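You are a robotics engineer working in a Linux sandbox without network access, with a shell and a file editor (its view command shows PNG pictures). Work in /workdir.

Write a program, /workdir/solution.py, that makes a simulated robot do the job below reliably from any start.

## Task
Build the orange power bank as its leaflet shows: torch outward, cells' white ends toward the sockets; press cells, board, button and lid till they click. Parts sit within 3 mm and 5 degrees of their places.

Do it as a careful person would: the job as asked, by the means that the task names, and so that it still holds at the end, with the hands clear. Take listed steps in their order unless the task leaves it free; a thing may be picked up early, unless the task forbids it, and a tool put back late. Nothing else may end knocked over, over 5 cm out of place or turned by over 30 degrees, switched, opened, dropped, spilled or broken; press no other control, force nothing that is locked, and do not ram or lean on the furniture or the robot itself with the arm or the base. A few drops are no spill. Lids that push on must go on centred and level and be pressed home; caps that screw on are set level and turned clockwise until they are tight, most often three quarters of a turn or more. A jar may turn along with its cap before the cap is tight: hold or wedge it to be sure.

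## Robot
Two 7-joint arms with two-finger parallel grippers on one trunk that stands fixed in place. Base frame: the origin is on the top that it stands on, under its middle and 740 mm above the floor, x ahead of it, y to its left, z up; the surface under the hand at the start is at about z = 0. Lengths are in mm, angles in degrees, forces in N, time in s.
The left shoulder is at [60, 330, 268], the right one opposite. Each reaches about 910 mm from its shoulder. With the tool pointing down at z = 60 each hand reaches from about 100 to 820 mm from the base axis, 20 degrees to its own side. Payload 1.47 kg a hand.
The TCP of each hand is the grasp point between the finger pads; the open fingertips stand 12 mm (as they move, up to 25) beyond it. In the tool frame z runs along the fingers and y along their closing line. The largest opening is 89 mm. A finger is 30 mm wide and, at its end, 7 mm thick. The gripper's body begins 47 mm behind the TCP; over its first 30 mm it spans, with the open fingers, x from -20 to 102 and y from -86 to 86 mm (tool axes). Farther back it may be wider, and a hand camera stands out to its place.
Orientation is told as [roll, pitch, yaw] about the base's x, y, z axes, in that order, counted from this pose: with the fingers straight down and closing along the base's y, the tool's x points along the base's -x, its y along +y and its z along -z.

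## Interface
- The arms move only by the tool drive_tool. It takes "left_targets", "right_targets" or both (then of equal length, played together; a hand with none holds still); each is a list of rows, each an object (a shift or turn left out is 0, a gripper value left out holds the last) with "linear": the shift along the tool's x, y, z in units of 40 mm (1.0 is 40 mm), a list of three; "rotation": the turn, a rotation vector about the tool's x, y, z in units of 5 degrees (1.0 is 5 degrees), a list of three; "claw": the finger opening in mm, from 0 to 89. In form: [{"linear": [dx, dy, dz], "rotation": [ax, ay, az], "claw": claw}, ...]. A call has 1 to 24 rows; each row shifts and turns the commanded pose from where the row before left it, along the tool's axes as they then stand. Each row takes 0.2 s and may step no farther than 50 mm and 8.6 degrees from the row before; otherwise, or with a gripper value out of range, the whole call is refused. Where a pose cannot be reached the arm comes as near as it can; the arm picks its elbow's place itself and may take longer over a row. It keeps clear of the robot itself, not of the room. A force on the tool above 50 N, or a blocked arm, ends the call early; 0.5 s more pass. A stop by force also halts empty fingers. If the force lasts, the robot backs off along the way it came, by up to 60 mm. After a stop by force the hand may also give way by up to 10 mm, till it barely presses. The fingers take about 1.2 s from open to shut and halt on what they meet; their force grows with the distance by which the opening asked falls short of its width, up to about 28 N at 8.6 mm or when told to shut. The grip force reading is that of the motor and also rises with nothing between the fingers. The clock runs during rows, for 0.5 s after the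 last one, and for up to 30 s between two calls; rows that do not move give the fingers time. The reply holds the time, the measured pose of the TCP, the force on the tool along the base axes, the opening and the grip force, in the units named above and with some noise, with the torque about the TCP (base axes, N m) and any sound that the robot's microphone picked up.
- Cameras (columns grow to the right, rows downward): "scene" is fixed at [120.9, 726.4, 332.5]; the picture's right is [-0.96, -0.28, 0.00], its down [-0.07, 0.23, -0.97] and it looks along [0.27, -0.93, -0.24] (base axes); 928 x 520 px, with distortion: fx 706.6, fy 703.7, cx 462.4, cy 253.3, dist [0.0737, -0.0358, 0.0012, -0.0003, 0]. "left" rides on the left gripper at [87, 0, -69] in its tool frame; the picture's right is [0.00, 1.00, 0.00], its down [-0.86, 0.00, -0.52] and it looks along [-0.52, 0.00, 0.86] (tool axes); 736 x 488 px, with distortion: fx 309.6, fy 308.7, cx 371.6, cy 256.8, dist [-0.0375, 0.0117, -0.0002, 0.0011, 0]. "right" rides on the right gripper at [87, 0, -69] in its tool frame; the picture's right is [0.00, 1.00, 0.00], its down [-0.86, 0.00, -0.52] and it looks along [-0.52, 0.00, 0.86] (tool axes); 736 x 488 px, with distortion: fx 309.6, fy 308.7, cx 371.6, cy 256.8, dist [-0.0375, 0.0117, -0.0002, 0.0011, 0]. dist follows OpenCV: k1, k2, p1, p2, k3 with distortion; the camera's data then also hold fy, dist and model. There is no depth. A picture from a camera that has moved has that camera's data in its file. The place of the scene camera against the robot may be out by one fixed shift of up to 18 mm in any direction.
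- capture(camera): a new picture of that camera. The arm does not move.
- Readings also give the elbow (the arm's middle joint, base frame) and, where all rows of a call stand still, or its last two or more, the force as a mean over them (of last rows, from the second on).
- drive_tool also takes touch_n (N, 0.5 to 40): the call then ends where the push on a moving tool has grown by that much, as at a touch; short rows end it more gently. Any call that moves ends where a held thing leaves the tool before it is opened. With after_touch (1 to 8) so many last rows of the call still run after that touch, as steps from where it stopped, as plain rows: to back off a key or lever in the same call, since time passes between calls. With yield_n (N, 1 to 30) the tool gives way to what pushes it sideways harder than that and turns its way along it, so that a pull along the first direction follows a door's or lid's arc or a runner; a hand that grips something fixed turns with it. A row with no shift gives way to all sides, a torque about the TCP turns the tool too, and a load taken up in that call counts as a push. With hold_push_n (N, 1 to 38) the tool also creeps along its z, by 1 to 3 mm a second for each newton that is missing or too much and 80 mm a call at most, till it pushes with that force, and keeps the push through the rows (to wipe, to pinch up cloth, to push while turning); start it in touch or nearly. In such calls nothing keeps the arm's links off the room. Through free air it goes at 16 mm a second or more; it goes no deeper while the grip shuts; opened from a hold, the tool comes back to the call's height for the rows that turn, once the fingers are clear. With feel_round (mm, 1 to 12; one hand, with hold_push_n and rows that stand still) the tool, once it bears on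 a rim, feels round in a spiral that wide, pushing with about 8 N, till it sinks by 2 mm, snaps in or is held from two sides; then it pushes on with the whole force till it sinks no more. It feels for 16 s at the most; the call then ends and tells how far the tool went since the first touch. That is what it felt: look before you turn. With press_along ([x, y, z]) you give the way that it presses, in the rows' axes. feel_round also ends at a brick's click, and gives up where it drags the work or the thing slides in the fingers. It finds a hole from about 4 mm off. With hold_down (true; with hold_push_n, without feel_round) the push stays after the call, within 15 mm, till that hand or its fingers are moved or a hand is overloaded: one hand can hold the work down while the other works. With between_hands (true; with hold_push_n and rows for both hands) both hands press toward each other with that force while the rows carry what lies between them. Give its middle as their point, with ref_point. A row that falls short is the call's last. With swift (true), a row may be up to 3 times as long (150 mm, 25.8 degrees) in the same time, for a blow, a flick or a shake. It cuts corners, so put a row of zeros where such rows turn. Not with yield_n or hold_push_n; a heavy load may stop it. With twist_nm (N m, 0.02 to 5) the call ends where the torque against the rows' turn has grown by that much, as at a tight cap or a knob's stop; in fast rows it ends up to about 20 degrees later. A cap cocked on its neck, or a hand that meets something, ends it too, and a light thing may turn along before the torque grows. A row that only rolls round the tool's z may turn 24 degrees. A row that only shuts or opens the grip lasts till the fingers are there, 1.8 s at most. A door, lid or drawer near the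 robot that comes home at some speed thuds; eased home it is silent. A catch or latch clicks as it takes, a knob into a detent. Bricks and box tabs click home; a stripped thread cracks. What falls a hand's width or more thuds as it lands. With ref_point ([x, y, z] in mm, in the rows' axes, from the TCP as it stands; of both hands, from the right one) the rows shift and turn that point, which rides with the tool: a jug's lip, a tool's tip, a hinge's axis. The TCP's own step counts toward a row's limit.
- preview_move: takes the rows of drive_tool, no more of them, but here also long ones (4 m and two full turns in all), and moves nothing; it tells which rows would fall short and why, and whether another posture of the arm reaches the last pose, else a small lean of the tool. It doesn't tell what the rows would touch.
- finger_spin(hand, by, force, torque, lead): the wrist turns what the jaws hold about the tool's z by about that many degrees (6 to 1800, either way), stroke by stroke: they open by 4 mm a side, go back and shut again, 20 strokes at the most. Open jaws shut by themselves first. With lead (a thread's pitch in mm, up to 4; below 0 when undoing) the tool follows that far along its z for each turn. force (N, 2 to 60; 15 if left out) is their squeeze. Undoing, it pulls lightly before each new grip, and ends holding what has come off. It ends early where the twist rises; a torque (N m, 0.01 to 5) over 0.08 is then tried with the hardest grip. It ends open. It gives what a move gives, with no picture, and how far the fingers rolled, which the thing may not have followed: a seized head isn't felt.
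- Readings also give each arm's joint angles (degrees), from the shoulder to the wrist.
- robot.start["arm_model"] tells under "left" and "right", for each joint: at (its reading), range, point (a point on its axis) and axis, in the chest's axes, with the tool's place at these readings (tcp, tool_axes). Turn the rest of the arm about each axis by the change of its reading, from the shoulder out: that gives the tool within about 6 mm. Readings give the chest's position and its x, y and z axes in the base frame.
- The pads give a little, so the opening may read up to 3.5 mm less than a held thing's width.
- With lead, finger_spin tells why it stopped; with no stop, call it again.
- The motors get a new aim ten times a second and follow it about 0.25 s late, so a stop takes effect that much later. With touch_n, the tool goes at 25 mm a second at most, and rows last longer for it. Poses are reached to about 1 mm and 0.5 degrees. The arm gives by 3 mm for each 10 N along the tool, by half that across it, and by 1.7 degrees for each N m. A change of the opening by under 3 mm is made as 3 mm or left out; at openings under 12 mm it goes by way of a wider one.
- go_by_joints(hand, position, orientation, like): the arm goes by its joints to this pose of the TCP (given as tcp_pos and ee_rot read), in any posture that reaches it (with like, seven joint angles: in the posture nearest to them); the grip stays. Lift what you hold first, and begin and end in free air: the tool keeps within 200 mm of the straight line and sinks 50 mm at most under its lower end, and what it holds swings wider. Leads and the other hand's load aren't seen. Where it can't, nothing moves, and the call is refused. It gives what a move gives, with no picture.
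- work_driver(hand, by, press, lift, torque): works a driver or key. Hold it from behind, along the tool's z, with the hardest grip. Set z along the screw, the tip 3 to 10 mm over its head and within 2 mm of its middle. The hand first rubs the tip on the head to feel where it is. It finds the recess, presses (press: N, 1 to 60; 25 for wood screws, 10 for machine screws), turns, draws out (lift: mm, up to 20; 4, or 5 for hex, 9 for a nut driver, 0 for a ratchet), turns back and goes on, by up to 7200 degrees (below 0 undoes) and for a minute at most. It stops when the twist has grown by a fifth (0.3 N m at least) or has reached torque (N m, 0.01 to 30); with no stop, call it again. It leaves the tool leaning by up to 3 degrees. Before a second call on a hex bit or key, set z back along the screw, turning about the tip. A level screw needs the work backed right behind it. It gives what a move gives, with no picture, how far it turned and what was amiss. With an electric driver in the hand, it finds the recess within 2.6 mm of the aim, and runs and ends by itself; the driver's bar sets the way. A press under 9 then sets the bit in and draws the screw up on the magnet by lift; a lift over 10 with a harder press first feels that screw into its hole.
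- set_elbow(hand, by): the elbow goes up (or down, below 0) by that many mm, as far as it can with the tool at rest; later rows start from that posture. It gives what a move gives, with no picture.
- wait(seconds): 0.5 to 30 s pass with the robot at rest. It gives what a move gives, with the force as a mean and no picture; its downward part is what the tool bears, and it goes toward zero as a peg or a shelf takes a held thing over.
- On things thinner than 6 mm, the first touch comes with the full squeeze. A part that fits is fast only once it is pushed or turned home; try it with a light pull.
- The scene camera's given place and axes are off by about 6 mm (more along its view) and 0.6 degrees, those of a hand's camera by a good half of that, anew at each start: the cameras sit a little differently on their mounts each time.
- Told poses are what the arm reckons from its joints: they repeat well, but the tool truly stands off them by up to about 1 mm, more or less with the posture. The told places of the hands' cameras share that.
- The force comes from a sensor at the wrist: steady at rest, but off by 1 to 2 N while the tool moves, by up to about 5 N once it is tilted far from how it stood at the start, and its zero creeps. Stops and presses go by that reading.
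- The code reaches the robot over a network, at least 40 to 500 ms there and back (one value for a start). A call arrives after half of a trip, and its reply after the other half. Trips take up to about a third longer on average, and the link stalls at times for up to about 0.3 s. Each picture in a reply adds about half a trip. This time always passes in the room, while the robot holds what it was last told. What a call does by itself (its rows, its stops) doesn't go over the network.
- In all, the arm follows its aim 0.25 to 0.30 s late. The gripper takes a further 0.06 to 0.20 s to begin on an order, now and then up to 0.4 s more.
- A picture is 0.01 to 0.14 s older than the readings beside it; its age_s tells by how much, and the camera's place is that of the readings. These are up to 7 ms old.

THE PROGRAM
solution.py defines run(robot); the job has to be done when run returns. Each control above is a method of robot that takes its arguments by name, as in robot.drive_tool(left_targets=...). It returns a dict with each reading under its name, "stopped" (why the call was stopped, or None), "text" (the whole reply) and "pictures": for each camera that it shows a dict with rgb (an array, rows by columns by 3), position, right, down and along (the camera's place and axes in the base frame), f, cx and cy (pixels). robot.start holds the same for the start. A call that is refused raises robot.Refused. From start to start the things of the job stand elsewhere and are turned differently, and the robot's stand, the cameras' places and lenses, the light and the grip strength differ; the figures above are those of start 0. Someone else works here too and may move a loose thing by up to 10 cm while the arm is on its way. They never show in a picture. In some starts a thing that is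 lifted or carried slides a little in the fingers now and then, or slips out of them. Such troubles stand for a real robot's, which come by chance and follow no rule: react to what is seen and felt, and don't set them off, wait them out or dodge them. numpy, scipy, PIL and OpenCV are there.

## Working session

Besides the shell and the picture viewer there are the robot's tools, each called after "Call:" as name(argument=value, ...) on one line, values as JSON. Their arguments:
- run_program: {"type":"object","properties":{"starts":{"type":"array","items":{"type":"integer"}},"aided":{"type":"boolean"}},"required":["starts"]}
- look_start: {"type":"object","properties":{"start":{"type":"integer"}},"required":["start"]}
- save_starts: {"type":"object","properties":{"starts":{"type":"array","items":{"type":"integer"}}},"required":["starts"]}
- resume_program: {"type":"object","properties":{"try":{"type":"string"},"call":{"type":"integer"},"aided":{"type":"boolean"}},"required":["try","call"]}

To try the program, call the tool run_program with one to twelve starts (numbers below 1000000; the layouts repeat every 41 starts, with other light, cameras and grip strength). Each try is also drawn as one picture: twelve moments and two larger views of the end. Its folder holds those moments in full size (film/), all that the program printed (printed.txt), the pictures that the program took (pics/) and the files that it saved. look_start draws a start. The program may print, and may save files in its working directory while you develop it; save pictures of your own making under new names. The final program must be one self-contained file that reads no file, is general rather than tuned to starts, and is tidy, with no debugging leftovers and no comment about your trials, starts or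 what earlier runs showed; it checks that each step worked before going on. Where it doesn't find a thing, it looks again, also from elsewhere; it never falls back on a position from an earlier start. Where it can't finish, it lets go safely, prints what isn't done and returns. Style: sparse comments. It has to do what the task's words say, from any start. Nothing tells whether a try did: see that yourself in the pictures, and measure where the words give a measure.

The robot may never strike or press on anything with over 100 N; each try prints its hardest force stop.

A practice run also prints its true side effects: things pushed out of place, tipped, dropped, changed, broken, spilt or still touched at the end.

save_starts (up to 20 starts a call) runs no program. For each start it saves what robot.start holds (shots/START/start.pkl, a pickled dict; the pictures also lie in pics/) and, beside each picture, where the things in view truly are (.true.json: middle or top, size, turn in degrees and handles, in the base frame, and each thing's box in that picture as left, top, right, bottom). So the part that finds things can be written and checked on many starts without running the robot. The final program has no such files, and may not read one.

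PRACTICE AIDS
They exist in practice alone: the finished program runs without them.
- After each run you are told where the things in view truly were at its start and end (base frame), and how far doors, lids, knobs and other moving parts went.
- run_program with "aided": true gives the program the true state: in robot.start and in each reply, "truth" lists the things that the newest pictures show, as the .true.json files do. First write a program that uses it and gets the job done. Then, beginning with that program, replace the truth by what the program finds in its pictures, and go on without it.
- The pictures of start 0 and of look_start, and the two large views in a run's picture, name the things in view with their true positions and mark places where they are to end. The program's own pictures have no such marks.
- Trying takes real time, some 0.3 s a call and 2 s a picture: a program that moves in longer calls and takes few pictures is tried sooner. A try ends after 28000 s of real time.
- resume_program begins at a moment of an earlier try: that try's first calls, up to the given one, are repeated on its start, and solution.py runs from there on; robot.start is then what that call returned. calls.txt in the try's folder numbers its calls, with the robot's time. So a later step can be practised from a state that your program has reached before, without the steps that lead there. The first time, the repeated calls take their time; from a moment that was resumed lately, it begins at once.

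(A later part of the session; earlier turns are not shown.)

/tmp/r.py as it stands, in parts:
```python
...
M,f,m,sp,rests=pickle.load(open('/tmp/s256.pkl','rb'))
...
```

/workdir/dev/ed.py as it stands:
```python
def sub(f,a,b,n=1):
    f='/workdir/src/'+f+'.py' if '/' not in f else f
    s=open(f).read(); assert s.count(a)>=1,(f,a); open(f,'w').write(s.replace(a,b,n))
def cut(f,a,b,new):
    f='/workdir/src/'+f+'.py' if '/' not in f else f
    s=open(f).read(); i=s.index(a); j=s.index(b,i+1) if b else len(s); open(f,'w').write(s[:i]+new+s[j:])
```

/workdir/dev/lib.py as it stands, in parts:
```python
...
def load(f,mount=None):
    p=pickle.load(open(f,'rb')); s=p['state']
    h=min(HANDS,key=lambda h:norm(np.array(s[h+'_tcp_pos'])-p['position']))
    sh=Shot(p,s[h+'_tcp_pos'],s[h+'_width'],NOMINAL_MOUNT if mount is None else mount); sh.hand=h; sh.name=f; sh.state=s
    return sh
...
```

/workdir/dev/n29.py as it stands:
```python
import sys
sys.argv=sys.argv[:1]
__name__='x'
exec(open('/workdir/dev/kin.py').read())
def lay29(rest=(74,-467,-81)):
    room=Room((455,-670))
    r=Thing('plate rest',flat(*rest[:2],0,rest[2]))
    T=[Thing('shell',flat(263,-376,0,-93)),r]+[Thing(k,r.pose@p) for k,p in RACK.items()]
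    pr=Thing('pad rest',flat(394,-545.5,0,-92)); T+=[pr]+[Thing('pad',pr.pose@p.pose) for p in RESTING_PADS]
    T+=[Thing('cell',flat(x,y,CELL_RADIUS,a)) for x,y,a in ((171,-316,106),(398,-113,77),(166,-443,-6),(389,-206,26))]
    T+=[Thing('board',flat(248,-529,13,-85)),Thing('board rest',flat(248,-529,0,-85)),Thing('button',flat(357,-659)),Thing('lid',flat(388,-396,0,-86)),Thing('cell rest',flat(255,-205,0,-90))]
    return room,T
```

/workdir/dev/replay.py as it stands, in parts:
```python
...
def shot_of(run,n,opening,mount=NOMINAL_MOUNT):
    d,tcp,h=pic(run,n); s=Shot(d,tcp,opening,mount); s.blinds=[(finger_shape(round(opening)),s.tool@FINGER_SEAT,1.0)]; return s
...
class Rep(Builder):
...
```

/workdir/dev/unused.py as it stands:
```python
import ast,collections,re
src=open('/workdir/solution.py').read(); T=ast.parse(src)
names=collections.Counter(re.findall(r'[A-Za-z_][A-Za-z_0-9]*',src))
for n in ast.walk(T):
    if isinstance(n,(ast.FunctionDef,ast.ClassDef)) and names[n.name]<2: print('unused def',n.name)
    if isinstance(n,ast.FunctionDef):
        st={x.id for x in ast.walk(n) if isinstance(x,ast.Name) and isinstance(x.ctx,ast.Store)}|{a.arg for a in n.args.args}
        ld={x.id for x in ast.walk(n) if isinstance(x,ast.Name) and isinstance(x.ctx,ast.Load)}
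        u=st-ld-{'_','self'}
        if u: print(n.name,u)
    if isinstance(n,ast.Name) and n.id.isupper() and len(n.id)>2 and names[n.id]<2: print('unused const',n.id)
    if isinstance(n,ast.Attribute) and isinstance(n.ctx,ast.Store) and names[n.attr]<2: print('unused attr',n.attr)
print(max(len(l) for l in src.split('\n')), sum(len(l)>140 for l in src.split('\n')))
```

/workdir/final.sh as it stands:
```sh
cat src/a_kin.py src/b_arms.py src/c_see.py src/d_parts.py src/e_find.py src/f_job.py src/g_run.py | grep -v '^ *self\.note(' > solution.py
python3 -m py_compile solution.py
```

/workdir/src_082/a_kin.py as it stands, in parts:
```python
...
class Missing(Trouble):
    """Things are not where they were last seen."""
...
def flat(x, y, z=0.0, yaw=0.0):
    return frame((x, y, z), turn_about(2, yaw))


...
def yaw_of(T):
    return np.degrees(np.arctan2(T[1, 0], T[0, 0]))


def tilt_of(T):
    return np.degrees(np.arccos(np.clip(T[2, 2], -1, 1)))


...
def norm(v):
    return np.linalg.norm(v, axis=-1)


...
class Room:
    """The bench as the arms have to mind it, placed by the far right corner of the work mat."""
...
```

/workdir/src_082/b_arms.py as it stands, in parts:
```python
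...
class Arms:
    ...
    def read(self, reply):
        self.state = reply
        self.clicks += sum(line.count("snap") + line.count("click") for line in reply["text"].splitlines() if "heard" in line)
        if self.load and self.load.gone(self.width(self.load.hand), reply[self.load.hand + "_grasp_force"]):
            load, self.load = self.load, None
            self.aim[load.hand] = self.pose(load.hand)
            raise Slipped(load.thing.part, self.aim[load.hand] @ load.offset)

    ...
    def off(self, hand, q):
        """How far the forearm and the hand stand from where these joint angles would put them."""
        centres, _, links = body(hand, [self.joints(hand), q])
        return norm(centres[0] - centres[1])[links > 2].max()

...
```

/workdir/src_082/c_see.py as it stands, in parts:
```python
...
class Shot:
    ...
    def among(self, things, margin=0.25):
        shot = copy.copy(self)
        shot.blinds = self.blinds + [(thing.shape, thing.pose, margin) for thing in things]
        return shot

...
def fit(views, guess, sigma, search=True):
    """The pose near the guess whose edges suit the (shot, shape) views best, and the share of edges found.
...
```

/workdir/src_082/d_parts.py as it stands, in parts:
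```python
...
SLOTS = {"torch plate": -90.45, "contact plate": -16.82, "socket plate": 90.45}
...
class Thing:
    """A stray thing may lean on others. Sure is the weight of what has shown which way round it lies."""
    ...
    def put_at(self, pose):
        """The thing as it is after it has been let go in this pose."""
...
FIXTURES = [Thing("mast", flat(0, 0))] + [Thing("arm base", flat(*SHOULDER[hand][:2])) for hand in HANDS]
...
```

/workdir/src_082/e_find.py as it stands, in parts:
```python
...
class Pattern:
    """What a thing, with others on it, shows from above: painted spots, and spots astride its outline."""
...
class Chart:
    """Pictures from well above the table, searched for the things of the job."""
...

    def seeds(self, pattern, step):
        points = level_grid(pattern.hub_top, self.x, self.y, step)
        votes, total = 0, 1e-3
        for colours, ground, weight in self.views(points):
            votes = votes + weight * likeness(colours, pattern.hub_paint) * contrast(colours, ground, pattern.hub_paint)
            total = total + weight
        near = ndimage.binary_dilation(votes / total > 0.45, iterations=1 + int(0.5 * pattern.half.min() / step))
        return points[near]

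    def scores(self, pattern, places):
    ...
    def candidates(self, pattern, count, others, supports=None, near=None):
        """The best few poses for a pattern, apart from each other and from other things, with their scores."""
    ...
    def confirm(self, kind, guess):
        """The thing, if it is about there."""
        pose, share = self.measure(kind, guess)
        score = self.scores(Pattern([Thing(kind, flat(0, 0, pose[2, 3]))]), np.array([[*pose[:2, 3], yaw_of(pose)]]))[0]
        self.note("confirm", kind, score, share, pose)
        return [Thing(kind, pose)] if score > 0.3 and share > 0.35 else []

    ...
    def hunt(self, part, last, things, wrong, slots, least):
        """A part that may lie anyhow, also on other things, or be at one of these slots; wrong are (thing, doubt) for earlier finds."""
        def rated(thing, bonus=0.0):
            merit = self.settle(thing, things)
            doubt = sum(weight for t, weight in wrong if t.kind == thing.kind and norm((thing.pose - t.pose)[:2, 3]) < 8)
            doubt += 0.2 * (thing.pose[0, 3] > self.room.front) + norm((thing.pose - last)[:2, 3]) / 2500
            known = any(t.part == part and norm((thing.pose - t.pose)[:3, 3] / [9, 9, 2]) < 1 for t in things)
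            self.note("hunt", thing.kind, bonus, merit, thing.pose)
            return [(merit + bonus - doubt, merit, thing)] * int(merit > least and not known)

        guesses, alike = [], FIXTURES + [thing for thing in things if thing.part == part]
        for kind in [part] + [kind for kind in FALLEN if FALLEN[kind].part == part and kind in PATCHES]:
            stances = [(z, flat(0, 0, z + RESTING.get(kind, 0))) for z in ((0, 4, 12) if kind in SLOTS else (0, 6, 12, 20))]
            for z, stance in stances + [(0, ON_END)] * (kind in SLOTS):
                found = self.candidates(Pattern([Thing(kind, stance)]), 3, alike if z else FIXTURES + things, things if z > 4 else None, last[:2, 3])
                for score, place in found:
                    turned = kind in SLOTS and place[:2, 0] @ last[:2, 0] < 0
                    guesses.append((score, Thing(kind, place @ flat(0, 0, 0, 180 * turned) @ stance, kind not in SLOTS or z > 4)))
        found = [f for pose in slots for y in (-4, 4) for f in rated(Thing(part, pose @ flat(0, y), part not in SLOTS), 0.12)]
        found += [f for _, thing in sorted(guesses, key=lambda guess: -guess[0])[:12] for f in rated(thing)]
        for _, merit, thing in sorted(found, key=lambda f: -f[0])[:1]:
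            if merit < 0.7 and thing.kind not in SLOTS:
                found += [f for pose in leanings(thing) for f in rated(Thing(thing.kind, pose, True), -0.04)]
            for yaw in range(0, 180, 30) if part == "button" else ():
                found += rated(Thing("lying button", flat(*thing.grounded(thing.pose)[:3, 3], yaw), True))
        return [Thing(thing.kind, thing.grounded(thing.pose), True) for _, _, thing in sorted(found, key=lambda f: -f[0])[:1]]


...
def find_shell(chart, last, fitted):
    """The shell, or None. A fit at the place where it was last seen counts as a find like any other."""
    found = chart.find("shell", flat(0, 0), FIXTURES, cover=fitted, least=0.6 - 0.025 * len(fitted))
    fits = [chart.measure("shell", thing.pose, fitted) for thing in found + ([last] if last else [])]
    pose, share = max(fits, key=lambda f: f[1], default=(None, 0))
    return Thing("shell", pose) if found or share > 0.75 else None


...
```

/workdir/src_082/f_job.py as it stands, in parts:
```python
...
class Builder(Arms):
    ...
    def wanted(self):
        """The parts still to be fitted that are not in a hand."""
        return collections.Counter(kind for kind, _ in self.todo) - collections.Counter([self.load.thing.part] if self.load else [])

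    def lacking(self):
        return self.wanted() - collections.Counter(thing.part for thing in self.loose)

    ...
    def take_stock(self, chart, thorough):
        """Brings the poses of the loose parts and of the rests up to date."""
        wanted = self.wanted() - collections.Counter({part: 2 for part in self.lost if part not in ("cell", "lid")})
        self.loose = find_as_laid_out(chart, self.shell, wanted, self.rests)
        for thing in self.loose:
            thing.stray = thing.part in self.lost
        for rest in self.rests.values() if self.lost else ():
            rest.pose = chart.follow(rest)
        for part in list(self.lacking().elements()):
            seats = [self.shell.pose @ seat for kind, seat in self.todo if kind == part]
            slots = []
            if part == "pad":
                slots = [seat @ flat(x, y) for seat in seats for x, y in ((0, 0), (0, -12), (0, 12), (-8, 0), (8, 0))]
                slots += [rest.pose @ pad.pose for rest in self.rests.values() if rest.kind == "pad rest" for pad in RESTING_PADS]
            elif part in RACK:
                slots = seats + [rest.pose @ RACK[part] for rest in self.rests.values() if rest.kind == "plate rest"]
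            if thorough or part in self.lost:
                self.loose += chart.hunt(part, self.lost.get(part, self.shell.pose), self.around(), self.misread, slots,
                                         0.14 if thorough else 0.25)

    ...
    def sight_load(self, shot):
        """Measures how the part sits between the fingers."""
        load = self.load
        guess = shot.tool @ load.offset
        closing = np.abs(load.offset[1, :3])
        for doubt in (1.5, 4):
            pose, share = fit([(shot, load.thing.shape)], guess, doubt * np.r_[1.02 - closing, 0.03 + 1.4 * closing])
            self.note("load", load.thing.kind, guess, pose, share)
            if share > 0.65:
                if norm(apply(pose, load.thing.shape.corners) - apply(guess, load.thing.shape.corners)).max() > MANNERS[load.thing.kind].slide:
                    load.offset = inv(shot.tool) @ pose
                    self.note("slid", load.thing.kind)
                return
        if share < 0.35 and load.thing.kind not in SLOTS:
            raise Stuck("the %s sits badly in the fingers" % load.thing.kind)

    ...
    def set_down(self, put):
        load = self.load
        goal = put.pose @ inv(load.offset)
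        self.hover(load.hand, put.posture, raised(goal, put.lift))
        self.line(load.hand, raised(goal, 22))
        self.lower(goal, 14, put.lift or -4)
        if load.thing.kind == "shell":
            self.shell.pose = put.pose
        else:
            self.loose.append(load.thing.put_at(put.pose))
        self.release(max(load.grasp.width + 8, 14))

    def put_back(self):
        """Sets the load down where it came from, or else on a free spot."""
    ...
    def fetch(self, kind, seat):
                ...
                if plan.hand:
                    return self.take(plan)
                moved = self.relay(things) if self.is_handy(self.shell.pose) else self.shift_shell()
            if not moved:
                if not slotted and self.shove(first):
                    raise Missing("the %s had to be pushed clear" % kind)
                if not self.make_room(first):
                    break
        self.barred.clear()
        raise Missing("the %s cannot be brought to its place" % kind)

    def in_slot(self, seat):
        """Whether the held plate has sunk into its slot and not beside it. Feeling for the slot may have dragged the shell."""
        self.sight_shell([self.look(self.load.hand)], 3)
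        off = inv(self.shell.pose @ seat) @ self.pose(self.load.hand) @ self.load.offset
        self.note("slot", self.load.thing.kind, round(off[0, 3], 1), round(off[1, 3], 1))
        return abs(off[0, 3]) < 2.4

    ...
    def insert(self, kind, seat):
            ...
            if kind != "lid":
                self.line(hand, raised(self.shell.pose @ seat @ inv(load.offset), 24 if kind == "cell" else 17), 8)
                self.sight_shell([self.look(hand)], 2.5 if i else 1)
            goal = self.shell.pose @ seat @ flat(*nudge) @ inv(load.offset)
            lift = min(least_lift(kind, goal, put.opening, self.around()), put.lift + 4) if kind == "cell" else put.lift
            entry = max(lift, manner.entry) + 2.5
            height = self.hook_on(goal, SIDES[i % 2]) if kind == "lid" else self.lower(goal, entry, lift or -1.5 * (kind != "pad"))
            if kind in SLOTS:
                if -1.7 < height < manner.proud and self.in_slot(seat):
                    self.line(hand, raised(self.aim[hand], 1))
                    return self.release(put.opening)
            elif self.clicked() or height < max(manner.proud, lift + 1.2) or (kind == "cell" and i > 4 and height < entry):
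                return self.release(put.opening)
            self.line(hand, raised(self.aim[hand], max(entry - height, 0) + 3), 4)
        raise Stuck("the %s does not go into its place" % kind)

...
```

View /tmp/a.png

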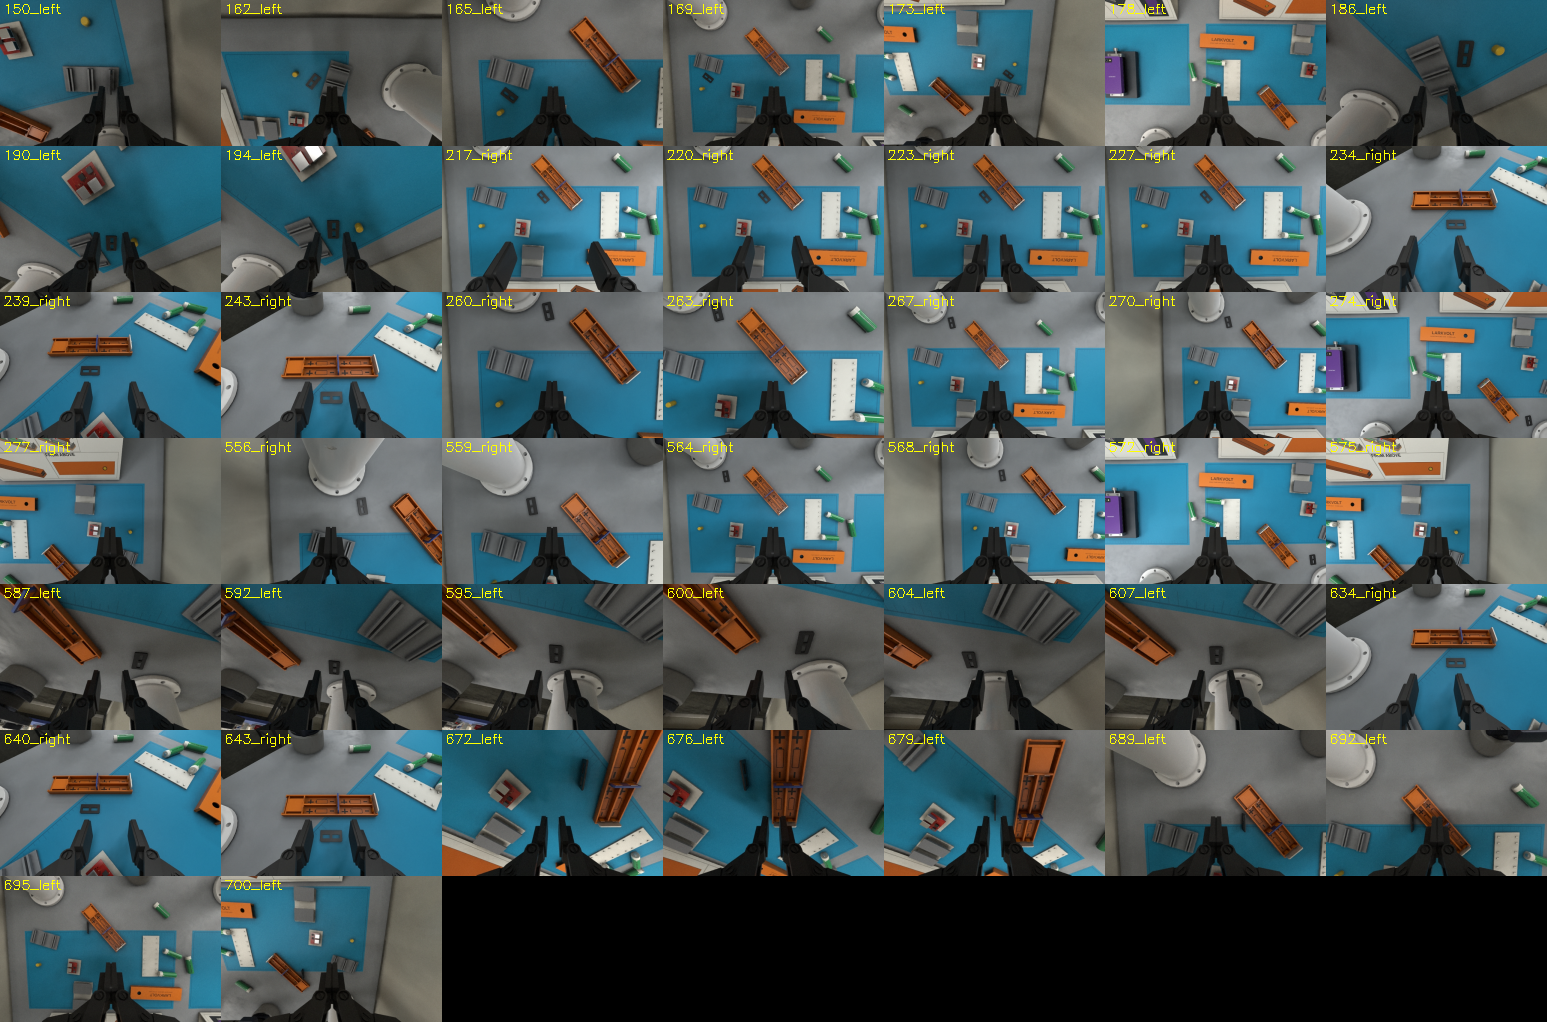

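```bash
cd /workdir; python3 - <<'E'
exec(open('/workdir/dev/ed.py').read())
sub('e_find','''        near = ndimage.binary_dilation(votes / total > 0.45, iterations=1 + int(0.5 * pattern.half.min() / step))
        return points[near]
''','''        near = ndimage.binary_dilation(votes / total > 0.45, iterations=1 + int(0.5 * pattern.half.min() / step))
        return points[near & self.in_reach(points)]
''')
sub('e_find','''    def seeds(self, pattern, step):
''','''    def in_reach(self, points):
        """Whether points are clear of the wall and of the robot's feet, whose shadows look like dark parts."""
        return np.all([points[..., 1] > self.room.wall + 16] + [norm(points[..., :2] - t.pose[:2, 3]) > 78 for t in FIXTURES], 0)

    def seeds(self, pattern, step):
''')
sub('e_find','''* int(merit > least and not known)

        guesses, alike = [], FIXTURES + [thing for thing in things if thing.part == part]
''','''* int(merit > least and not known and self.in_reach(thing.pose[:3, 3]))

        guesses, alike = [], FIXTURES + [thing for thing in things if thing.part == part]
        count = 3 + min(sum(t.part == part for t, _ in wrong), 4)
''')
sub('e_find','''found = self.candidates(Pattern([Thing(kind, stance)]), 3, alike if z else FIXTURES + things, things if z > 4 else None, last[:2, 3])''',
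'''pattern = Pattern([Thing(kind, stance)])
                found = self.candidates(pattern, count, alike if z else FIXTURES + things, things if z > 4 else None, last[:2, 3])''')
sub('e_find','''key=lambda guess: -guess[0])[:12]''','''key=lambda guess: -guess[0])[:4 * count]''')
sub('f_job','''        wanted = self.wanted() - collections.Counter({part: 2 for part in self.lost if part not in ("cell", "lid")})
''','''        wanted = self.wanted() - collections.Counter({part: 2 for part in self.lost if part not in ("cell", "lid")})
        stood_up = [t for t in self.loose if t.kind in SLOTS and t.kind in self.lost and not t.stray and t not in dict(self.misread)]
''')
sub('f_job','''        for rest in self.rests.values() if self.lost else ():
''','''        for thing in stood_up:
            self.loose += chart.confirm(thing.kind, thing.pose)
        for rest in self.rests.values() if self.lost else ():
''')
sub('f_job','''        for doubt in (1.5, 4):
            pose, share = fit([(shot, load.thing.shape)]''','''        for doubt in (1.5,) if load.thing.kind in SLOTS else (1.5, 4):
            pose, share = fit([(shot, load.thing.shape)]''')
sub('f_job','''            self.loose.append(load.thing.put_at(put.pose))
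''','''            self.loose.append(load.thing.put_at(put.pose))
            if load.thing.part in self.lost:
                self.lost[load.thing.part] = put.pose
''')
sub('f_job','''        self.barred.clear()
        raise Missing("the %s cannot be brought to its place" % kind)
''','''        self.barred.clear()
        self.misread += [(first, 0.1)] * first.stray
        raise Missing("the %s cannot be brought to its place" % kind)
''')
sub('f_job','''    def in_slot(self, seat):''','''    def in_slot(self, seat, leeway):''')
sub('f_job','''        return abs(off[0, 3]) < 2.4''','''        return abs(off[0, 3]) < leeway''')
sub('f_job','''if -1.7 < height < manner.proud and self.in_slot(seat):''','''if height < manner.proud and self.in_slot(seat, 2.4 if height > -1.7 else 1.5):''')
E
diff -r src src_082; python3 - <<'E'
import pickle
d=pickle.load(open('/tmp/s256.pkl','rb')); print(type(d), [type(x) for x in d] if not isinstance(d,dict) else d.keys())
E
cat /tmp/r.py | head -40; ls -lt /tmp/*.py | head -3
```

```text
diff -r src/e_find.py src_082/e_find.py
149,152d148
<     def in_reach(self, points):
<         """Whether points are clear of the wall and of the robot's feet, whose shadows look like dark parts."""
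<         return np.all([points[..., 1] > self.room.wall + 16] + [norm(points[..., :2] - t.pose[:2, 3]) > 78 for t in FIXTURES], 0)
< 
160c156
<         return points[near & self.in_reach(points)]
---
>         return points[near]
251c247
<             return [(merit + bonus - doubt, merit, thing)] * int(merit > least and not known and self.in_reach(thing.pose[:3, 3]))
---
>             return [(merit + bonus - doubt, merit, thing)] * int(merit > least and not known)
254d249
<         count = 3 + min(sum(t.part == part for t, _ in wrong), 4)
258,259c253
<                 pattern = Pattern([Thing(kind, stance)])
<                 found = self.candidates(pattern, count, alike if z else FIXTURES + things, things if z > 4 else None, last[:2, 3])
---
>                 found = self.candidates(Pattern([Thing(kind, stance)]), 3, alike if z else FIXTURES + things, things if z > 4 else None, last[:2, 3])
264c258
<         found += [f for _, thing in sorted(guesses, key=lambda guess: -guess[0])[:4 * count] for f in rated(thing)]
---
>         found += [f for _, thing in sorted(guesses, key=lambda guess: -guess[0])[:12] for f in rated(thing)]
diff -r src/f_job.py src_082/f_job.py
162d161
<         stood_up = [t for t in self.loose if t.kind in SLOTS and t.kind in self.lost and not t.stray and t not in dict(self.misread)]
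166,167d164
<         for thing in stood_up:
<             self.loose += chart.confirm(thing.kind, thing.pose)
246c243
<         for doubt in (1.5,) if load.thing.kind in SLOTS else (1.5, 4):
---
>         for doubt in (1.5, 4):
487,488d483
<             if load.thing.part in self.lost:
<                 self.lost[load.thing.part] = put.pose
622d616
<         self.misread += [(first, 0.1)] * first.stray
625c619
<     def in_slot(self, seat, leeway):
---
>     def in_slot(self, seat):
630c624
<         return abs(off[0, 3]) < leeway
---
>         return abs(off[0, 3]) < 2.4
675c669
<                 if height < manner.proud and self.in_slot(seat, 2.4 if height > -1.7 else 1.5):
---
>                 if -1.7 < height < manner.proud and self.in_slot(seat):
<class 'tuple'> [<class 'dict'>, <class 'numpy.float64'>, <class 'numpy.float64'>, <class 'numpy.ndarray'>, <class 'dict'>]
exec(open('/workdir/dev/replay.py').read())
del Thing.among
run='083_start256'
M,f,m,sp,rests=pickle.load(open('/tmp/s256.pkl','rb'))
B=Rep(); B.mount=M; B.room=Room((f,m)); B.shell=Thing('shell',flat(275,-167.4,0,3)); B.rests={k:Thing(k,p) for k,p in rests.items()}
for i in range(2): B.fitted.append(Thing(*B.todo.pop(0)))
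shots=[shot_of(run,n,0,M['right']).among(FIXTURES,2.) for n in (640,644,647,650,654)]; C=Chart(shots,B.room)
T=flat(280,-111,0,89); P=Pattern([Thing('socket plate',np.eye(4))])
print('score',C.scores(P,np.array([[280+dx,-111+dy,89.] for dx in (0,) for dy in (-2,-1,0,1,2)])), C.measure('socket plate',T))
for s in C.shots: print(s.shows(apply(T,P.spots)).sum(), s.colours(s.pixels(apply(T,P.spots))[None])[0].round().tolist())
th=Thing('socket plate',T,True); print(C.settle(th,B.around()),th.pose[:3,3])
sh=[shot_of(run,n,14,M['right']) for n in (561,565,568)]
pose,share=fit([(s,SHAPES['socket plate']) for s in sh],T,[3,3,1.5,.02,4,3]); print('plate',pose[:3,3],yaw_of(pose),tilt_of(pose),share, 'tool',sh[2].tool[:3,3], untwist(inv(pose)@sh[2].tool))
B.shell.pose=flat(281.3,-171.7,0,.2)
for n in (579,582,589,596,602,605,613,622):
    s=shot_of(run,n,2,M['right']); seat=flat(90.45,0,FLOOR)
    best=None
    for dx in (0,-3,-6):
        p,sh_=fit_lengthwise([(s.among(B.built(),1.),B.shell.shape)],B.shell.pose@flat(dx,0),[3,3,.8,.1,.1,2])
        if best is None or sh_>best[1]: best=p,sh_
    B.shell.pose=level(best[0]); o=inv(B.shell.pose@seat)@s.tool
    print(n,'shell',B.shell.pose[:3,3],round(yaw_of(B.shell.pose),1),round(best[1],2),'tool in seat',o[:3,3],o[:3,0],o[:3,2])
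    g=[g for g in grasps_of('socket plate') if g.direct]; guess=min((s.tool@inv(x.pose) for x in g),key=lambda G:norm(untwist(inv(B.shell.pose@seat)@G)[3:]))
    for d in (1.5,4):
        p,k=fit([(s,SHAPES['socket plate'])],guess,d*np.r_[.02,1,1,1.4,.03,.03]); print('     load',d,untwist(inv(guess)@p),round(k,2))
-rw-r--r-- 1 agent agent 1929 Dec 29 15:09 /tmp/r.py
-rw-r--r-- 1 agent agent 1543 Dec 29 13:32 /tmp/l.py
-rw-r--r-- 1 agent agent  911 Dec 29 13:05 /tmp/diag.py
```

```bash
cd /workdir; cat > /tmp/r2.py <<'E'
exec(open('/workdir/dev/replay.py').read())
del Thing.among
import time
run='083_start256'
M,f,m,sp,rests=pickle.load(open('/tmp/s256.pkl','rb'))
def mk():
    B=Rep(); B.mount=M; B.room=Room((f,m)); B.shell=Thing('shell',flat(275,-167.4,0,3)); B.rests={k:Thing(k,p) for k,p in rests.items()}
    for i in range(2): B.fitted.append(Thing(*B.todo.pop(0)))
    return B
for hand,ns,last,stood in (('left',(196,200,204,208,212),flat(365,-165,12),0),('right',(640,644,647,650,654),flat(280,-111,0,89),0),('right',(640,644,647,650,654),flat(280,-111,0,89),1)):
    B=mk(); B.lost['socket plate']=last
    if stood: B.loose=[Thing('socket plate',last)]
    shots=[shot_of(run,n,0,M[hand]).among(FIXTURES,2.) for n in ns]; C=Chart(shots,B.room)
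    s=find_shell(C,B.shell,B.fitted); B.shell=s or B.shell
    t=time.time(); B.take_stock(C,False)
    print('=>',time.time()-t,[(t.kind,t.pose[:3,3].round(),round(yaw_of(t.pose)),round(tilt_of(t.pose)),t.stray) for t in B.loose if 'plate' in t.kind],B.lacking())
E
python3 /tmp/r2.py
```

```text
   hunt socket plate 0.12 0.09 [ 371.8 -172.6    1.9] yaw -1 tilt 1
   hunt socket plate 0.12 0.08 [ 371.3 -167.6    1.7] yaw -1 tilt 0
   hunt socket plate 0.12 0.00 [ 200.  -323.2    4. ] yaw -63 tilt 4
   hunt socket plate 0.12 0.00 [ 206.7 -319.9    4. ] yaw -64 tilt 4
   hunt socket plate 0.00 0.56 [ 123.1 -489.6    0.4] yaw 88 tilt 9
   hunt socket plate 0.00 0.10 [ 118.1 -478.3    4.1] yaw 60 tilt 5
   hunt lying socket plate 0.00 0.42 [ 363.1 -170.7    9.9] yaw -172 tilt 2
   hunt socket plate 0.00 0.15 [ 108.3 -480.3    4. ] yaw 62 tilt 2
   hunt socket plate 0.00 0.03 [ 112.7 -470.7   18.7] yaw 50 tilt 90
   hunt socket plate 0.00 0.02 [ 133.6 -465.6   20.2] yaw -11 tilt 90
   hunt socket plate 0.00 0.19 [ 356.6 -169.8    3.1] yaw 8 tilt 6
   hunt socket plate 0.00 0.04 [  90.2 -470.9   -0. ] yaw -92 tilt 1
   hunt lying socket plate 0.00 0.42 [ 363.1 -170.7   10. ] yaw -172 tilt 2
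   hunt socket plate 0.00 0.01 [  59.8 -473.7   -0. ] yaw -88 tilt 0
   hunt socket plate 0.00 0.05 [ 148.6 -473.7   20.5] yaw -62 tilt 90
   hunt lying socket plate 0.00 0.42 [ 363.1 -170.7   10. ] yaw -172 tilt 2
   hunt lying socket plate -0.04 0.42 [ 363.1 -170.7   10. ] yaw -172 tilt 2
   hunt lying socket plate -0.04 0.41 [ 363.1 -170.9    9.5] yaw -172 tilt 1
   hunt lying socket plate -0.04 0.42 [ 363.1 -170.7   10. ] yaw -172 tilt 2
   hunt lying socket plate -0.04 0.41 [ 363.2 -170.7   10.1] yaw -173 tilt 4
=> 36.946518659591675 [('lying socket plate', array([ 363., -171.,   10.]), -172, 2, True)] Counter()
   hunt socket plate 0.12 0.02 [ 365.9 -163.     3.2] yaw 3 tilt 2
   hunt socket plate 0.12 0.03 [ 365.6 -156.7    3.2] yaw 3 tilt 2
   hunt socket plate 0.12 0.06 [ 191.  -329.6    4.3] yaw -63 tilt 10
   hunt socket plate 0.12 0.10 [ 200.  -325.2    4.3] yaw -63 tilt 10
   hunt socket plate 0.00 0.36 [ 282.8 -111.7    1.5] yaw 89 tilt 1
   hunt socket plate 0.00 0.38 [ 282.6 -111.6    0.5] yaw 89 tilt 1
   hunt socket plate 0.00 0.13 [ 274.4 -111.6   21.7] yaw 89 tilt 90
   hunt socket plate 0.00 0.14 [ 260.2 -111.5   21.7] yaw 90 tilt 90
   hunt socket plate 0.00 0.07 [ 465.7 -471.6   -0. ] yaw 90 tilt 2
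   hunt socket plate 0.00 0.08 [ 473.1 -467.     4. ] yaw 92 tilt 2
   hunt socket plate 0.00 0.00 [123.7 277.4  12. ] yaw -0 tilt 1
   hunt socket plate 0.00 0.07 [ 496.1 -471.3   -0. ] yaw 91 tilt 2
   hunt socket plate 0.00 0.13 [ 78.3 241.6   3.9] yaw 93 tilt 2
   hunt socket plate 0.00 0.03 [ 109.6 -481.4   18.6] yaw 123 tilt 90
=> 33.93319797515869 [('socket plate', array([ 283., -112.,    0.]), 89, 1, True)] Counter()
=> 18.85392427444458 [('socket plate', array([ 283., -112.,    0.]), 90, 0, False)] Counter()
```

```bash
cd /workdir; sh final.sh; python3 dev/unused.py; awk 'length>150' solution.py | wc -l; wc -l solution.py; rm -rf src_084; cp -r src src_084
```

```text
unused def run
150 11
0
2233 solution.py
```

Call:
run_program(starts=[256,260,261,262,263,264,266,267,268,270])

```text
start 256: the program ran to its end; ended at 790 s after 571 calls; force stops 0; side effects: none; picture: runs/084_start256/film.png
truly, at the start (base frame, mm): orange bank shell middle [277.0, -170.0, 6.0], turned 0.0 degrees; white torch plate middle [169.0, -250.0, 15.0], turned -63.0 degrees; blue contact plate middle [186.0, -284.0, 15.0], turned -63.0 degrees; black socket plate middle [203.0, -318.0, 15.0], turned -63.0 degrees; grey foam pad middle [411.0, -304.0, 15.0], turned -93.0 degrees; grey foam pad middle [473.0, -306.0, 15.0], turned -93.0 degrees; green battery cell middle [476.0, -75.0, 9.0], turned 108.0 degrees; green battery cell middle [219.0, 137.0, 9.0], turned 78.0 degrees; green battery cell middle [336.0, 158.0, 9.0], turned 86.0 degrees; green battery cell middle [149.0, 2.0, 9.0], turned 143.0 degrees; red power board middle [299.0, -256.0, 17.0], turned -120.0 degrees; yellow push button middle [370.0, -219.0, 7.0], turned 8.0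 degrees; orange bank lid middle [415.0, -120.0, 7.0], turned -90.0 degrees; leaflet middle [619.0, -130.0, 133.0], turned -90.0 degrees; white cell rest middle [305.0, 45.0, 3.0], turned -90.0 degrees; foam pad rest middle [442.0, -305.0, 7.0], turned -93.0 degrees
truly, at the end (base frame, mm): orange bank shell middle [283.0, -167.0, 6.0], turned 1.0 degrees; red power board middle [354.0, -166.0, 14.0], turned 2.0 degrees; yellow push button middle [346.0, -166.0, 21.0], turned -11.0 degrees; orange bank lid middle [283.0, -167.0, 20.0], turned 1.0 degrees; leaflet middle [619.0, 450.0, 133.0], turned -90.0 degrees
The power bank is built.

start 260: the program ran to its end; ended at 803 s after 540 calls; force stops 0; side effects: none; picture: runs/084_start260/film.png
truly, at the start (base frame, mm): orange bank shell middle [302.0, -113.0, 6.0], turned -81.0 degrees; white torch plate middle [275.0, -258.0, 15.0], turned -92.0 degrees; blue contact plate middle [274.0, -296.0, 15.0], turned -92.0 degrees; black socket plate middle [273.0, -334.0, 15.0], turned -92.0 degrees; grey foam pad middle [410.0, -319.0, 15.0], turned -91.0 degrees; grey foam pad middle [472.0, -320.0, 15.0], turned -91.0 degrees; green battery cell middle [121.0, 38.0, 9.0], turned -146.0 degrees; green battery cell middle [443.0, -26.0, 9.0], turned 30.0 degrees; green battery cell middle [456.0, -162.0, 9.0], turned -53.0 degrees; green battery cell middle [130.0, -151.0, 9.0], turned 63.0 degrees; red power board middle [345.0, -281.0, 17.0], turned -90.0 degrees; yellow push button middle [236.0, -187.0, 7.0], turned 153.0 degrees; orange bank lid middle [313.0, 144.0, 7.0], turned -7.0 degrees; foam pad rest middle [441.0, -319.0, 7.0], turned -91.0 degrees; leaflet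 middle [611.0, -168.0, 133.0], turned -90.0 degrees; power board rest middle [345.0, -280.0, 7.0], turned -90.0 degrees
truly, at the end (base frame, mm): orange bank shell middle [301.0, -117.0, 6.0], turned -81.0 degrees; white torch plate middle [288.0, -28.0, 14.0], turned -81.0 degrees; blue contact plate middle [299.0, -101.0, 14.0], turned -81.0 degrees; grey foam pad middle [293.0, -65.0, 23.0], turned 98.0 degrees; green battery cell middle [315.0, -134.0, 12.0], turned -81.0 degrees; green battery cell middle [304.0, -63.0, 12.0], turned -81.0 degrees; green battery cell middle [282.0, -66.0, 12.0], turned -81.0 degrees; green battery cell middle [293.0, -138.0, 12.0], turned -82.0 degrees; yellow push button middle [311.0, -180.0, 21.0], turned -175.0 degrees; orange bank lid middle [301.0, -117.0, 20.0], turned -81.0 degrees; purple back cover middle [325.0, 450.0, 35.0], turned -90.0 degrees; leaflet middle [619.0, 450.0, 133.0], turned -90.0 degrees; clamped phone middle [329.0, 450.0, 19.0], turned -90.0 degrees; red scrap tray middle [380.0, 605.0, 10.0], turned -90.0 degrees; port board rest middle [265.0, 585.0, 7.0], turned -90.0 degrees
The power bank is built.

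start 261: the program ran to its end; ended at 817 s after 616 calls; force stops 0; side effects: none; picture: runs/084_start261/film.png
truly, at the start (base frame, mm): orange bank shell middle [125.0, -138.0, 6.0], turned -100.0 degrees; white torch plate middle [241.0, -241.0, 15.0], turned -90.0 degrees; blue contact plate middle [241.0, -279.0, 15.0], turned -90.0 degrees; black socket plate middle [241.0, -317.0, 15.0], turned -90.0 degrees; grey foam pad middle [324.0, -378.0, 15.0], turned -107.0 degrees; grey foam pad middle [384.0, -396.0, 15.0], turned -107.0 degrees; green battery cell middle [201.0, -22.0, 9.0], turned 83.0 degrees; green battery cell middle [231.0, -166.0, 9.0], turned -116.0 degrees; green battery cell middle [303.0, 133.0, 9.0], turned -50.0 degrees; green battery cell middle [372.0, -154.0, 9.0], turned 55.0 degrees; red power board middle [428.0, -259.0, 17.0], turned -120.0 degrees; yellow push button middle [149.0, -258.0, 7.0], turned 1.0 degrees; orange bank lid middle [405.0, -41.0, 7.0], turned 5.0 degrees; leaflet middle [620.0, -115.0, 133.0], turned -92.0 degrees; foam pad rest middle [354.0, -387.0, 7.0], turned -107.0 degrees; grey plate rest middle [241.0, -279.0, 5.0], turned -90.0 degrees
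truly, at the end (base frame, mm): orange bank shell middle [147.0, -125.0, 6.0], turned -84.0 degrees; red power board middle [154.0, -196.0, 14.0], turned -84.0 degrees; yellow push button middle [153.0, -188.0, 21.0], turned -82.0 degrees; orange bank lid middle [147.0, -125.0, 20.0], turned -84.0 degrees; purple back cover middle [325.0, 450.0, 35.0], turned -90.0 degrees; leaflet middle [619.0, 450.0, 133.0], turned -90.0 degrees; clamped phone middle [329.0, 450.0, 19.0], turned -90.0 degrees; red scrap tray middle [380.0, 605.0, 10.0], turned -90.0 degrees
The power bank is built.

start 262: the program ran to its end; ended at 1086 s after 617 calls; force stops 0; side effects: none; picture: runs/084_start262/film.png
truly, at the start (base frame, mm): orange bank shell middle [361.0, -339.0, 6.0], turned -100.0 degrees; white torch plate middle [147.0, -425.0, 15.0], turned -92.0 degrees; blue contact plate middle [145.0, -463.0, 15.0], turned -92.0 degrees; black socket plate middle [143.0, -501.0, 15.0], turned -92.0 degrees; grey foam pad middle [412.0, -515.0, 15.0], turned -94.0 degrees; grey foam pad middle [474.0, -519.0, 15.0], turned -94.0 degrees; green battery cell middle [271.0, -237.0, 9.0], turned -1.0 degrees; green battery cell middle [186.0, -354.0, 9.0], turned 31.0 degrees; green battery cell middle [163.0, -221.0, 9.0], turned -76.0 degrees; green battery cell middle [256.0, -60.0, 9.0], turned -26.0 degrees; red power board middle [237.0, -424.0, 17.0], turned -81.0 degrees; yellow push button middle [297.0, -549.0, 7.0], turned 133.0 degrees; orange bank lid middle [353.0, -626.0, 7.0], turned -12.0 degrees; white cell rest middle [305.0, -155.0, 3.0], turned -90.0 degrees; grey plate rest middle [145.0, -463.0, 5.0], turned -92.0 degrees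; power board rest middle [237.0, -424.0, 7.0], turned -81.0 degrees
truly, at the end (base frame, mm): orange bank shell middle [359.0, -341.0, 6.0], turned -101.0 degrees; white torch plate middle [376.0, -252.0, 14.0], turned -101.0 degrees; blue contact plate middle [362.0, -325.0, 14.0], turned -101.0 degrees; black socket plate middle [342.0, -430.0, 14.0], turned -101.0 degrees; green battery cell middle [358.0, -286.0, 12.0], turned -101.0 degrees; green battery cell middle [366.0, -362.0, 12.0], turned -101.0 degrees; green battery cell middle [345.0, -358.0, 12.0], turned -101.0 degrees; green battery cell middle [380.0, -291.0, 12.0], turned -101.0 degrees; red power board middle [346.0, -411.0, 14.0], turned -100.0 degrees; yellow push button middle [347.0, -403.0, 21.0], turned -177.0 degrees; orange bank lid middle [359.0, -341.0, 20.0], turned -101.0 degrees; red scrap tray middle [380.0, 405.0, 10.0], turned -90.0 degrees; purple back cover middle [325.0, 250.0, 35.0], turned -90.0 degrees; leaflet middle [619.0, 250.0, 133.0], turned -90.0 degrees; clamped phone middle [329.0, 250.0, 19.0], turned -90.0 degrees
The power bank is built.

start 263: the program ran to its end; ended at 824 s after 561 calls; force stops 0; side effects: none; picture: runs/084_start263/film.png
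truly, at the start (base frame, mm): orange bank shell middle [358.0, -394.0, 6.0], turned -178.0 degrees; white torch plate middle [177.0, -440.0, 15.0], turned -103.0 degrees; blue contact plate middle [169.0, -477.0, 15.0], turned -103.0 degrees; black socket plate middle [161.0, -514.0, 15.0], turned -103.0 degrees; grey foam pad middle [434.0, -552.0, 15.0], turned -77.0 degrees; grey foam pad middle [494.0, -537.0, 15.0], turned -77.0 degrees; green battery cell middle [329.0, -238.0, 9.0], turned -150.0 degrees; green battery cell middle [329.0, -38.0, 9.0], turned 103.0 degrees; green battery cell middle [432.0, -76.0, 9.0], turned 162.0 degrees; green battery cell middle [202.0, -286.0, 9.0], turned -4.0 degrees; red power board middle [318.0, -510.0, 17.0], turned -88.0 degrees; yellow push button middle [489.0, -433.0, 7.0], turned 77.0 degrees; orange bank lid middle [449.0, -229.0, 7.0], turned -79.0 degrees; grey plate rest middle [169.0, -477.0, 5.0], turned -103.0 degrees; power board rest middle [318.0, -510.0, 7.0], turned -88.0 degrees; white cell rest middle [305.0, -155.0, 3.0], turned -90.0 degrees
truly, at the end (base frame, mm): orange bank shell middle [353.0, -395.0, 6.0], turned -177.0 degrees; white torch plate middle [444.0, -391.0, 14.0], turned -178.0 degrees; blue contact plate middle [370.0, -394.0, 14.0], turned -177.0 degrees; black socket plate middle [263.0, -399.0, 14.0], turned -178.0 degrees; grey foam pad middle [407.0, -393.0, 23.0], turned -177.0 degrees; grey foam pad middle [336.0, -396.0, 23.0], turned 3.0 degrees; green battery cell middle [406.0, -382.0, 12.0], turned -178.0 degrees; green battery cell middle [335.0, -407.0, 12.0], turned -177.0 degrees; green battery cell middle [407.0, -404.0, 12.0], turned -177.0 degrees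; green battery cell middle [334.0, -385.0, 12.0], turned -177.0 degrees; red power board middle [282.0, -398.0, 14.0], turned -176.0 degrees; yellow push button middle [290.0, -398.0, 21.0], turned 82.0 degrees; orange bank lid middle [353.0, -395.0, 20.0], turned -178.0 degrees; red scrap tray middle [380.0, 405.0, 10.0], turned -90.0 degrees; port board rest middle [265.0, 385.0, 7.0], turned -90.0 degrees; leaflet middle [619.0, 250.0, 133.0], turned -90.0 degrees
The power bank is built.

start 264: the program ran to its end; ended at 848 s after 618 calls; force stops 0; side effects: none; picture: runs/084_start264/film.png
truly, at the start (base frame, mm): orange bank shell middle [293.0, -115.0, 6.0], turned 122.0 degrees; white torch plate middle [242.0, -271.0, 15.0], turned -97.0 degrees; blue contact plate middle [237.0, -308.0, 15.0], turned -97.0 degrees; black socket plate middle [232.0, -346.0, 15.0], turned -97.0 degrees; grey foam pad middle [320.0, -406.0, 15.0], turned -61.0 degrees; grey foam pad middle [374.0, -377.0, 15.0], turned -61.0 degrees; green battery cell middle [346.0, 171.0, 9.0], turned -156.0 degrees; green battery cell middle [99.0, -174.0, 9.0], turned 93.0 degrees; green battery cell middle [163.0, 33.0, 9.0], turned 84.0 degrees; green battery cell middle [456.0, 55.0, 9.0], turned 39.0 degrees; red power board middle [361.0, -283.0, 17.0], turned -92.0 degrees; yellow push button middle [489.0, -164.0, 7.0], turned -70.0 degrees; orange bank lid middle [414.0, -138.0, 7.0], turned -85.0 degrees; white cell rest middle [305.0, 45.0, 3.0], turned -90.0 degrees; power board rest middle [361.0, -283.0, 7.0], turned -92.0 degrees; foam pad rest middle [347.0, -392.0, 7.0], turned -61.0 degrees
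truly, at the end (base frame, mm): orange bank shell middle [291.0, -117.0, 6.0], turned 121.0 degrees; black socket plate middle [244.0, -39.0, 14.0], turned 121.0 degrees; yellow push button middle [258.0, -63.0, 21.0], turned -129.0 degrees; orange bank lid middle [291.0, -117.0, 20.0], turned 121.0 degrees; purple back cover middle [325.0, 450.0, 35.0], turned -90.0 degrees; leaflet middle [619.0, 450.0, 133.0], turned -90.0 degrees; clamped phone middle [329.0, 450.0, 19.0], turned -90.0 degrees; red scrap tray middle [380.0, 605.0, 10.0], turned -90.0 degrees; port board rest middle [265.0, 585.0, 7.0], turned -90.0 degrees
The power bank is built.

start 266: the program ran to its end; ended at 900 s after 548 calls; force stops 0; side effects: none; picture: runs/084_start266/film.png
truly, at the start (base frame, mm): orange bank shell middle [276.0, -30.0, 6.0], turned 1.0 degrees; white torch plate middle [258.0, -482.0, 15.0], turned -105.0 degrees; blue contact plate middle [248.0, -518.0, 15.0], turned -105.0 degrees; black socket plate middle [238.0, -555.0, 15.0], turned -105.0 degrees; grey foam pad middle [415.0, -559.0, 15.0], turned -97.0 degrees; grey foam pad middle [477.0, -567.0, 15.0], turned -97.0 degrees; green battery cell middle [70.0, -144.0, 9.0], turned 138.0 degrees; green battery cell middle [267.0, -207.0, 11.0], turned 88.0 degrees; green battery cell middle [460.0, -359.0, 9.0], turned 72.0 degrees; green battery cell middle [277.0, -345.0, 9.0], turned 166.0 degrees; red power board middle [343.0, -493.0, 17.0], turned -92.0 degrees; yellow push button middle [243.0, -394.0, 7.0], turned -77.0 degrees; orange bank lid middle [190.0, -296.0, 7.0], turned -90.0 degrees; grey plate rest middle [248.0, -518.0, 5.0], turned -105.0 degrees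; white cell rest middle [305.0, -155.0, 3.0], turned -90.0 degrees; power board rest middle [343.0, -492.0, 7.0], turned -92.0 degrees
truly, at the end (base frame, mm): orange bank shell middle [280.0, -33.0, 6.0], turned 0.0 degrees; red power board middle [351.0, -33.0, 14.0], turned 1.0 degrees; yellow push button middle [343.0, -33.0, 21.0], turned -5.0 degrees; orange bank lid middle [280.0, -33.0, 20.0], turned 0.0 degrees; red scrap tray middle [380.0, 405.0, 10.0], turned -90.0 degrees; port board rest middle [265.0, 385.0, 7.0], turned -90.0 degrees; purple back cover middle [325.0, 250.0, 35.0], turned -90.0 degrees; leaflet middle [619.0, 250.0, 133.0], turned -90.0 degrees; clamped phone middle [329.0, 250.0, 19.0], turned -90.0 degrees
The power bank is built.

start 267: the program ran to its end; ended at 928 s after 637 calls; force stops 0; side effects: none; picture: runs/084_start267/film.png
truly, at the start (base frame, mm): orange bank shell middle [234.0, -254.0, 6.0], turned 5.0 degrees; white torch plate middle [252.0, -428.0, 15.0], turned -85.0 degrees; blue contact plate middle [255.0, -466.0, 15.0], turned -85.0 degrees; black socket plate middle [258.0, -503.0, 15.0], turned -85.0 degrees; grey foam pad middle [417.0, -529.0, 15.0], turned -83.0 degrees; grey foam pad middle [479.0, -521.0, 15.0], turned -83.0 degrees; green battery cell middle [279.0, -353.0, 9.0], turned -49.0 degrees; green battery cell middle [134.0, -424.0, 9.0], turned -108.0 degrees; green battery cell middle [428.0, -133.0, 9.0], turned -143.0 degrees; green battery cell middle [471.0, -448.0, 9.0], turned -8.0 degrees; red power board middle [339.0, -532.0, 17.0], turned -88.0 degrees; yellow push button middle [77.0, -507.0, 7.0], turned 94.0 degrees; orange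 bank lid middle [400.0, -318.0, 7.0], turned -101.0 degrees; grey plate rest middle [255.0, -466.0, 5.0], turned -85.0 degrees; power board rest middle [339.0, -532.0, 7.0], turned -88.0 degrees; white cell rest middle [305.0, -155.0, 3.0], turned -90.0 degrees
truly, at the end (base frame, mm): orange bank shell middle [257.0, -255.0, 6.0], turned -9.0 degrees; black socket plate middle [347.0, -268.0, 14.0], turned -9.0 degrees; yellow push button middle [320.0, -264.0, 21.0], turned -142.0 degrees; orange bank lid middle [257.0, -255.0, 20.0], turned -9.0 degrees; leaflet middle [619.0, 250.0, 133.0], turned -90.0 degrees; clamped phone middle [329.0, 250.0, 19.0], turned -90.0 degrees
The power bank is built.

start 268: the program ran to its end; ended at 771 s after 517 calls; force stops 0; side effects: none; picture: runs/084_start268/film.png
truly, at the start (base frame, mm): orange bank shell middle [327.0, -132.0, 6.0], turned -81.0 degrees; white torch plate middle [220.0, -208.0, 15.0], turned -72.0 degrees; blue contact plate middle [232.0, -244.0, 15.0], turned -72.0 degrees; black socket plate middle [244.0, -280.0, 15.0], turned -72.0 degrees; grey foam pad middle [341.0, -377.0, 15.0], turned -80.0 degrees; grey foam pad middle [402.0, -366.0, 15.0], turned -80.0 degrees; green battery cell middle [185.0, -12.0, 13.0], turned -122.0 degrees; green battery cell middle [344.0, 94.0, 9.0], turned -96.0 degrees; green battery cell middle [105.0, 105.0, 9.0], turned -161.0 degrees; green battery cell middle [224.0, -111.0, 9.0], turned 120.0 degrees; red power board middle [355.0, -278.0, 17.0], turned -81.0 degrees; yellow push button middle [422.0, -257.0, 7.0], turned -155.0 degrees; orange bank lid middle [437.0, -73.0, 7.0], turned -96.0 degrees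; leaflet middle [622.0, -147.0, 133.0], turned -90.0 degrees; foam pad rest middle [372.0, -371.0, 7.0], turned -80.0 degrees; power board rest middle [355.0, -278.0, 7.0], turned -81.0 degrees
truly, at the end (base frame, mm): orange bank shell middle [329.0, -133.0, 6.0], turned -80.0 degrees; yellow push button middle [339.0, -195.0, 21.0], turned -132.0 degrees; orange bank lid middle [329.0, -133.0, 20.0], turned -80.0 degrees; purple back cover middle [325.0, 450.0, 35.0], turned -90.0 degrees; leaflet middle [619.0, 450.0, 133.0], turned -90.0 degrees; clamped phone middle [329.0, 450.0, 19.0], turned -90.0 degrees; red scrap tray middle [380.0, 605.0, 10.0], turned -90.0 degrees; port board rest middle [265.0, 585.0, 7.0], turned -90.0 degrees
The power bank is built.

start 270: the program ran to its end; ended at 1169 s after 773 calls; force stops 0; side effects: none; picture: runs/084_start270/film.png
truly, at the start (base frame, mm): orange bank shell middle [333.0, -113.0, 6.0], turned -97.0 degrees; white torch plate middle [151.0, -130.0, 15.0], turned -98.0 degrees; blue contact plate middle [146.0, -168.0, 15.0], turned -98.0 degrees; black socket plate middle [140.0, -206.0, 15.0], turned -98.0 degrees; grey foam pad middle [424.0, -288.0, 15.0], turned -93.0 degrees; grey foam pad middle [486.0, -291.0, 15.0], turned -93.0 degrees; green battery cell middle [436.0, 154.0, 9.0], turned 179.0 degrees; green battery cell middle [237.0, -114.0, 9.0], turned 3.0 degrees; green battery cell middle [479.0, -47.0, 9.0], turned 112.0 degrees; green battery cell middle [155.0, 49.0, 9.0], turned -176.0 degrees; red power board middle [335.0, -260.0, 17.0], turned -69.0 degrees; yellow push button middle [443.0, -377.0, 7.0], turned -174.0 degrees; orange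 bank lid middle [415.0, -120.0, 7.0], turned -90.0 degrees; foam pad rest middle [455.0, -290.0, 7.0], turned -93.0 degrees; white cell rest middle [305.0, 45.0, 3.0], turned -90.0 degrees; power board rest middle [334.0, -259.0, 7.0], turned -69.0 degrees
truly, at the end (base frame, mm): orange bank shell middle [283.0, -122.0, 6.0], turned -116.0 degrees; yellow push button middle [255.0, -178.0, 21.0], turned 37.0 degrees; orange bank lid middle [283.0, -122.0, 20.0], turned -116.0 degrees; purple back cover middle [325.0, 450.0, 35.0], turned -90.0 degrees; leaflet middle [619.0, 450.0, 133.0], turned -90.0 degrees; clamped phone middle [329.0, 450.0, 19.0], turned -90.0 degrees; red scrap tray middle [380.0, 605.0, 10.0], turned -90.0 degrees; port board rest middle [265.0, 585.0, 7.0], turned -90.0 degrees
The power bank is built.
```

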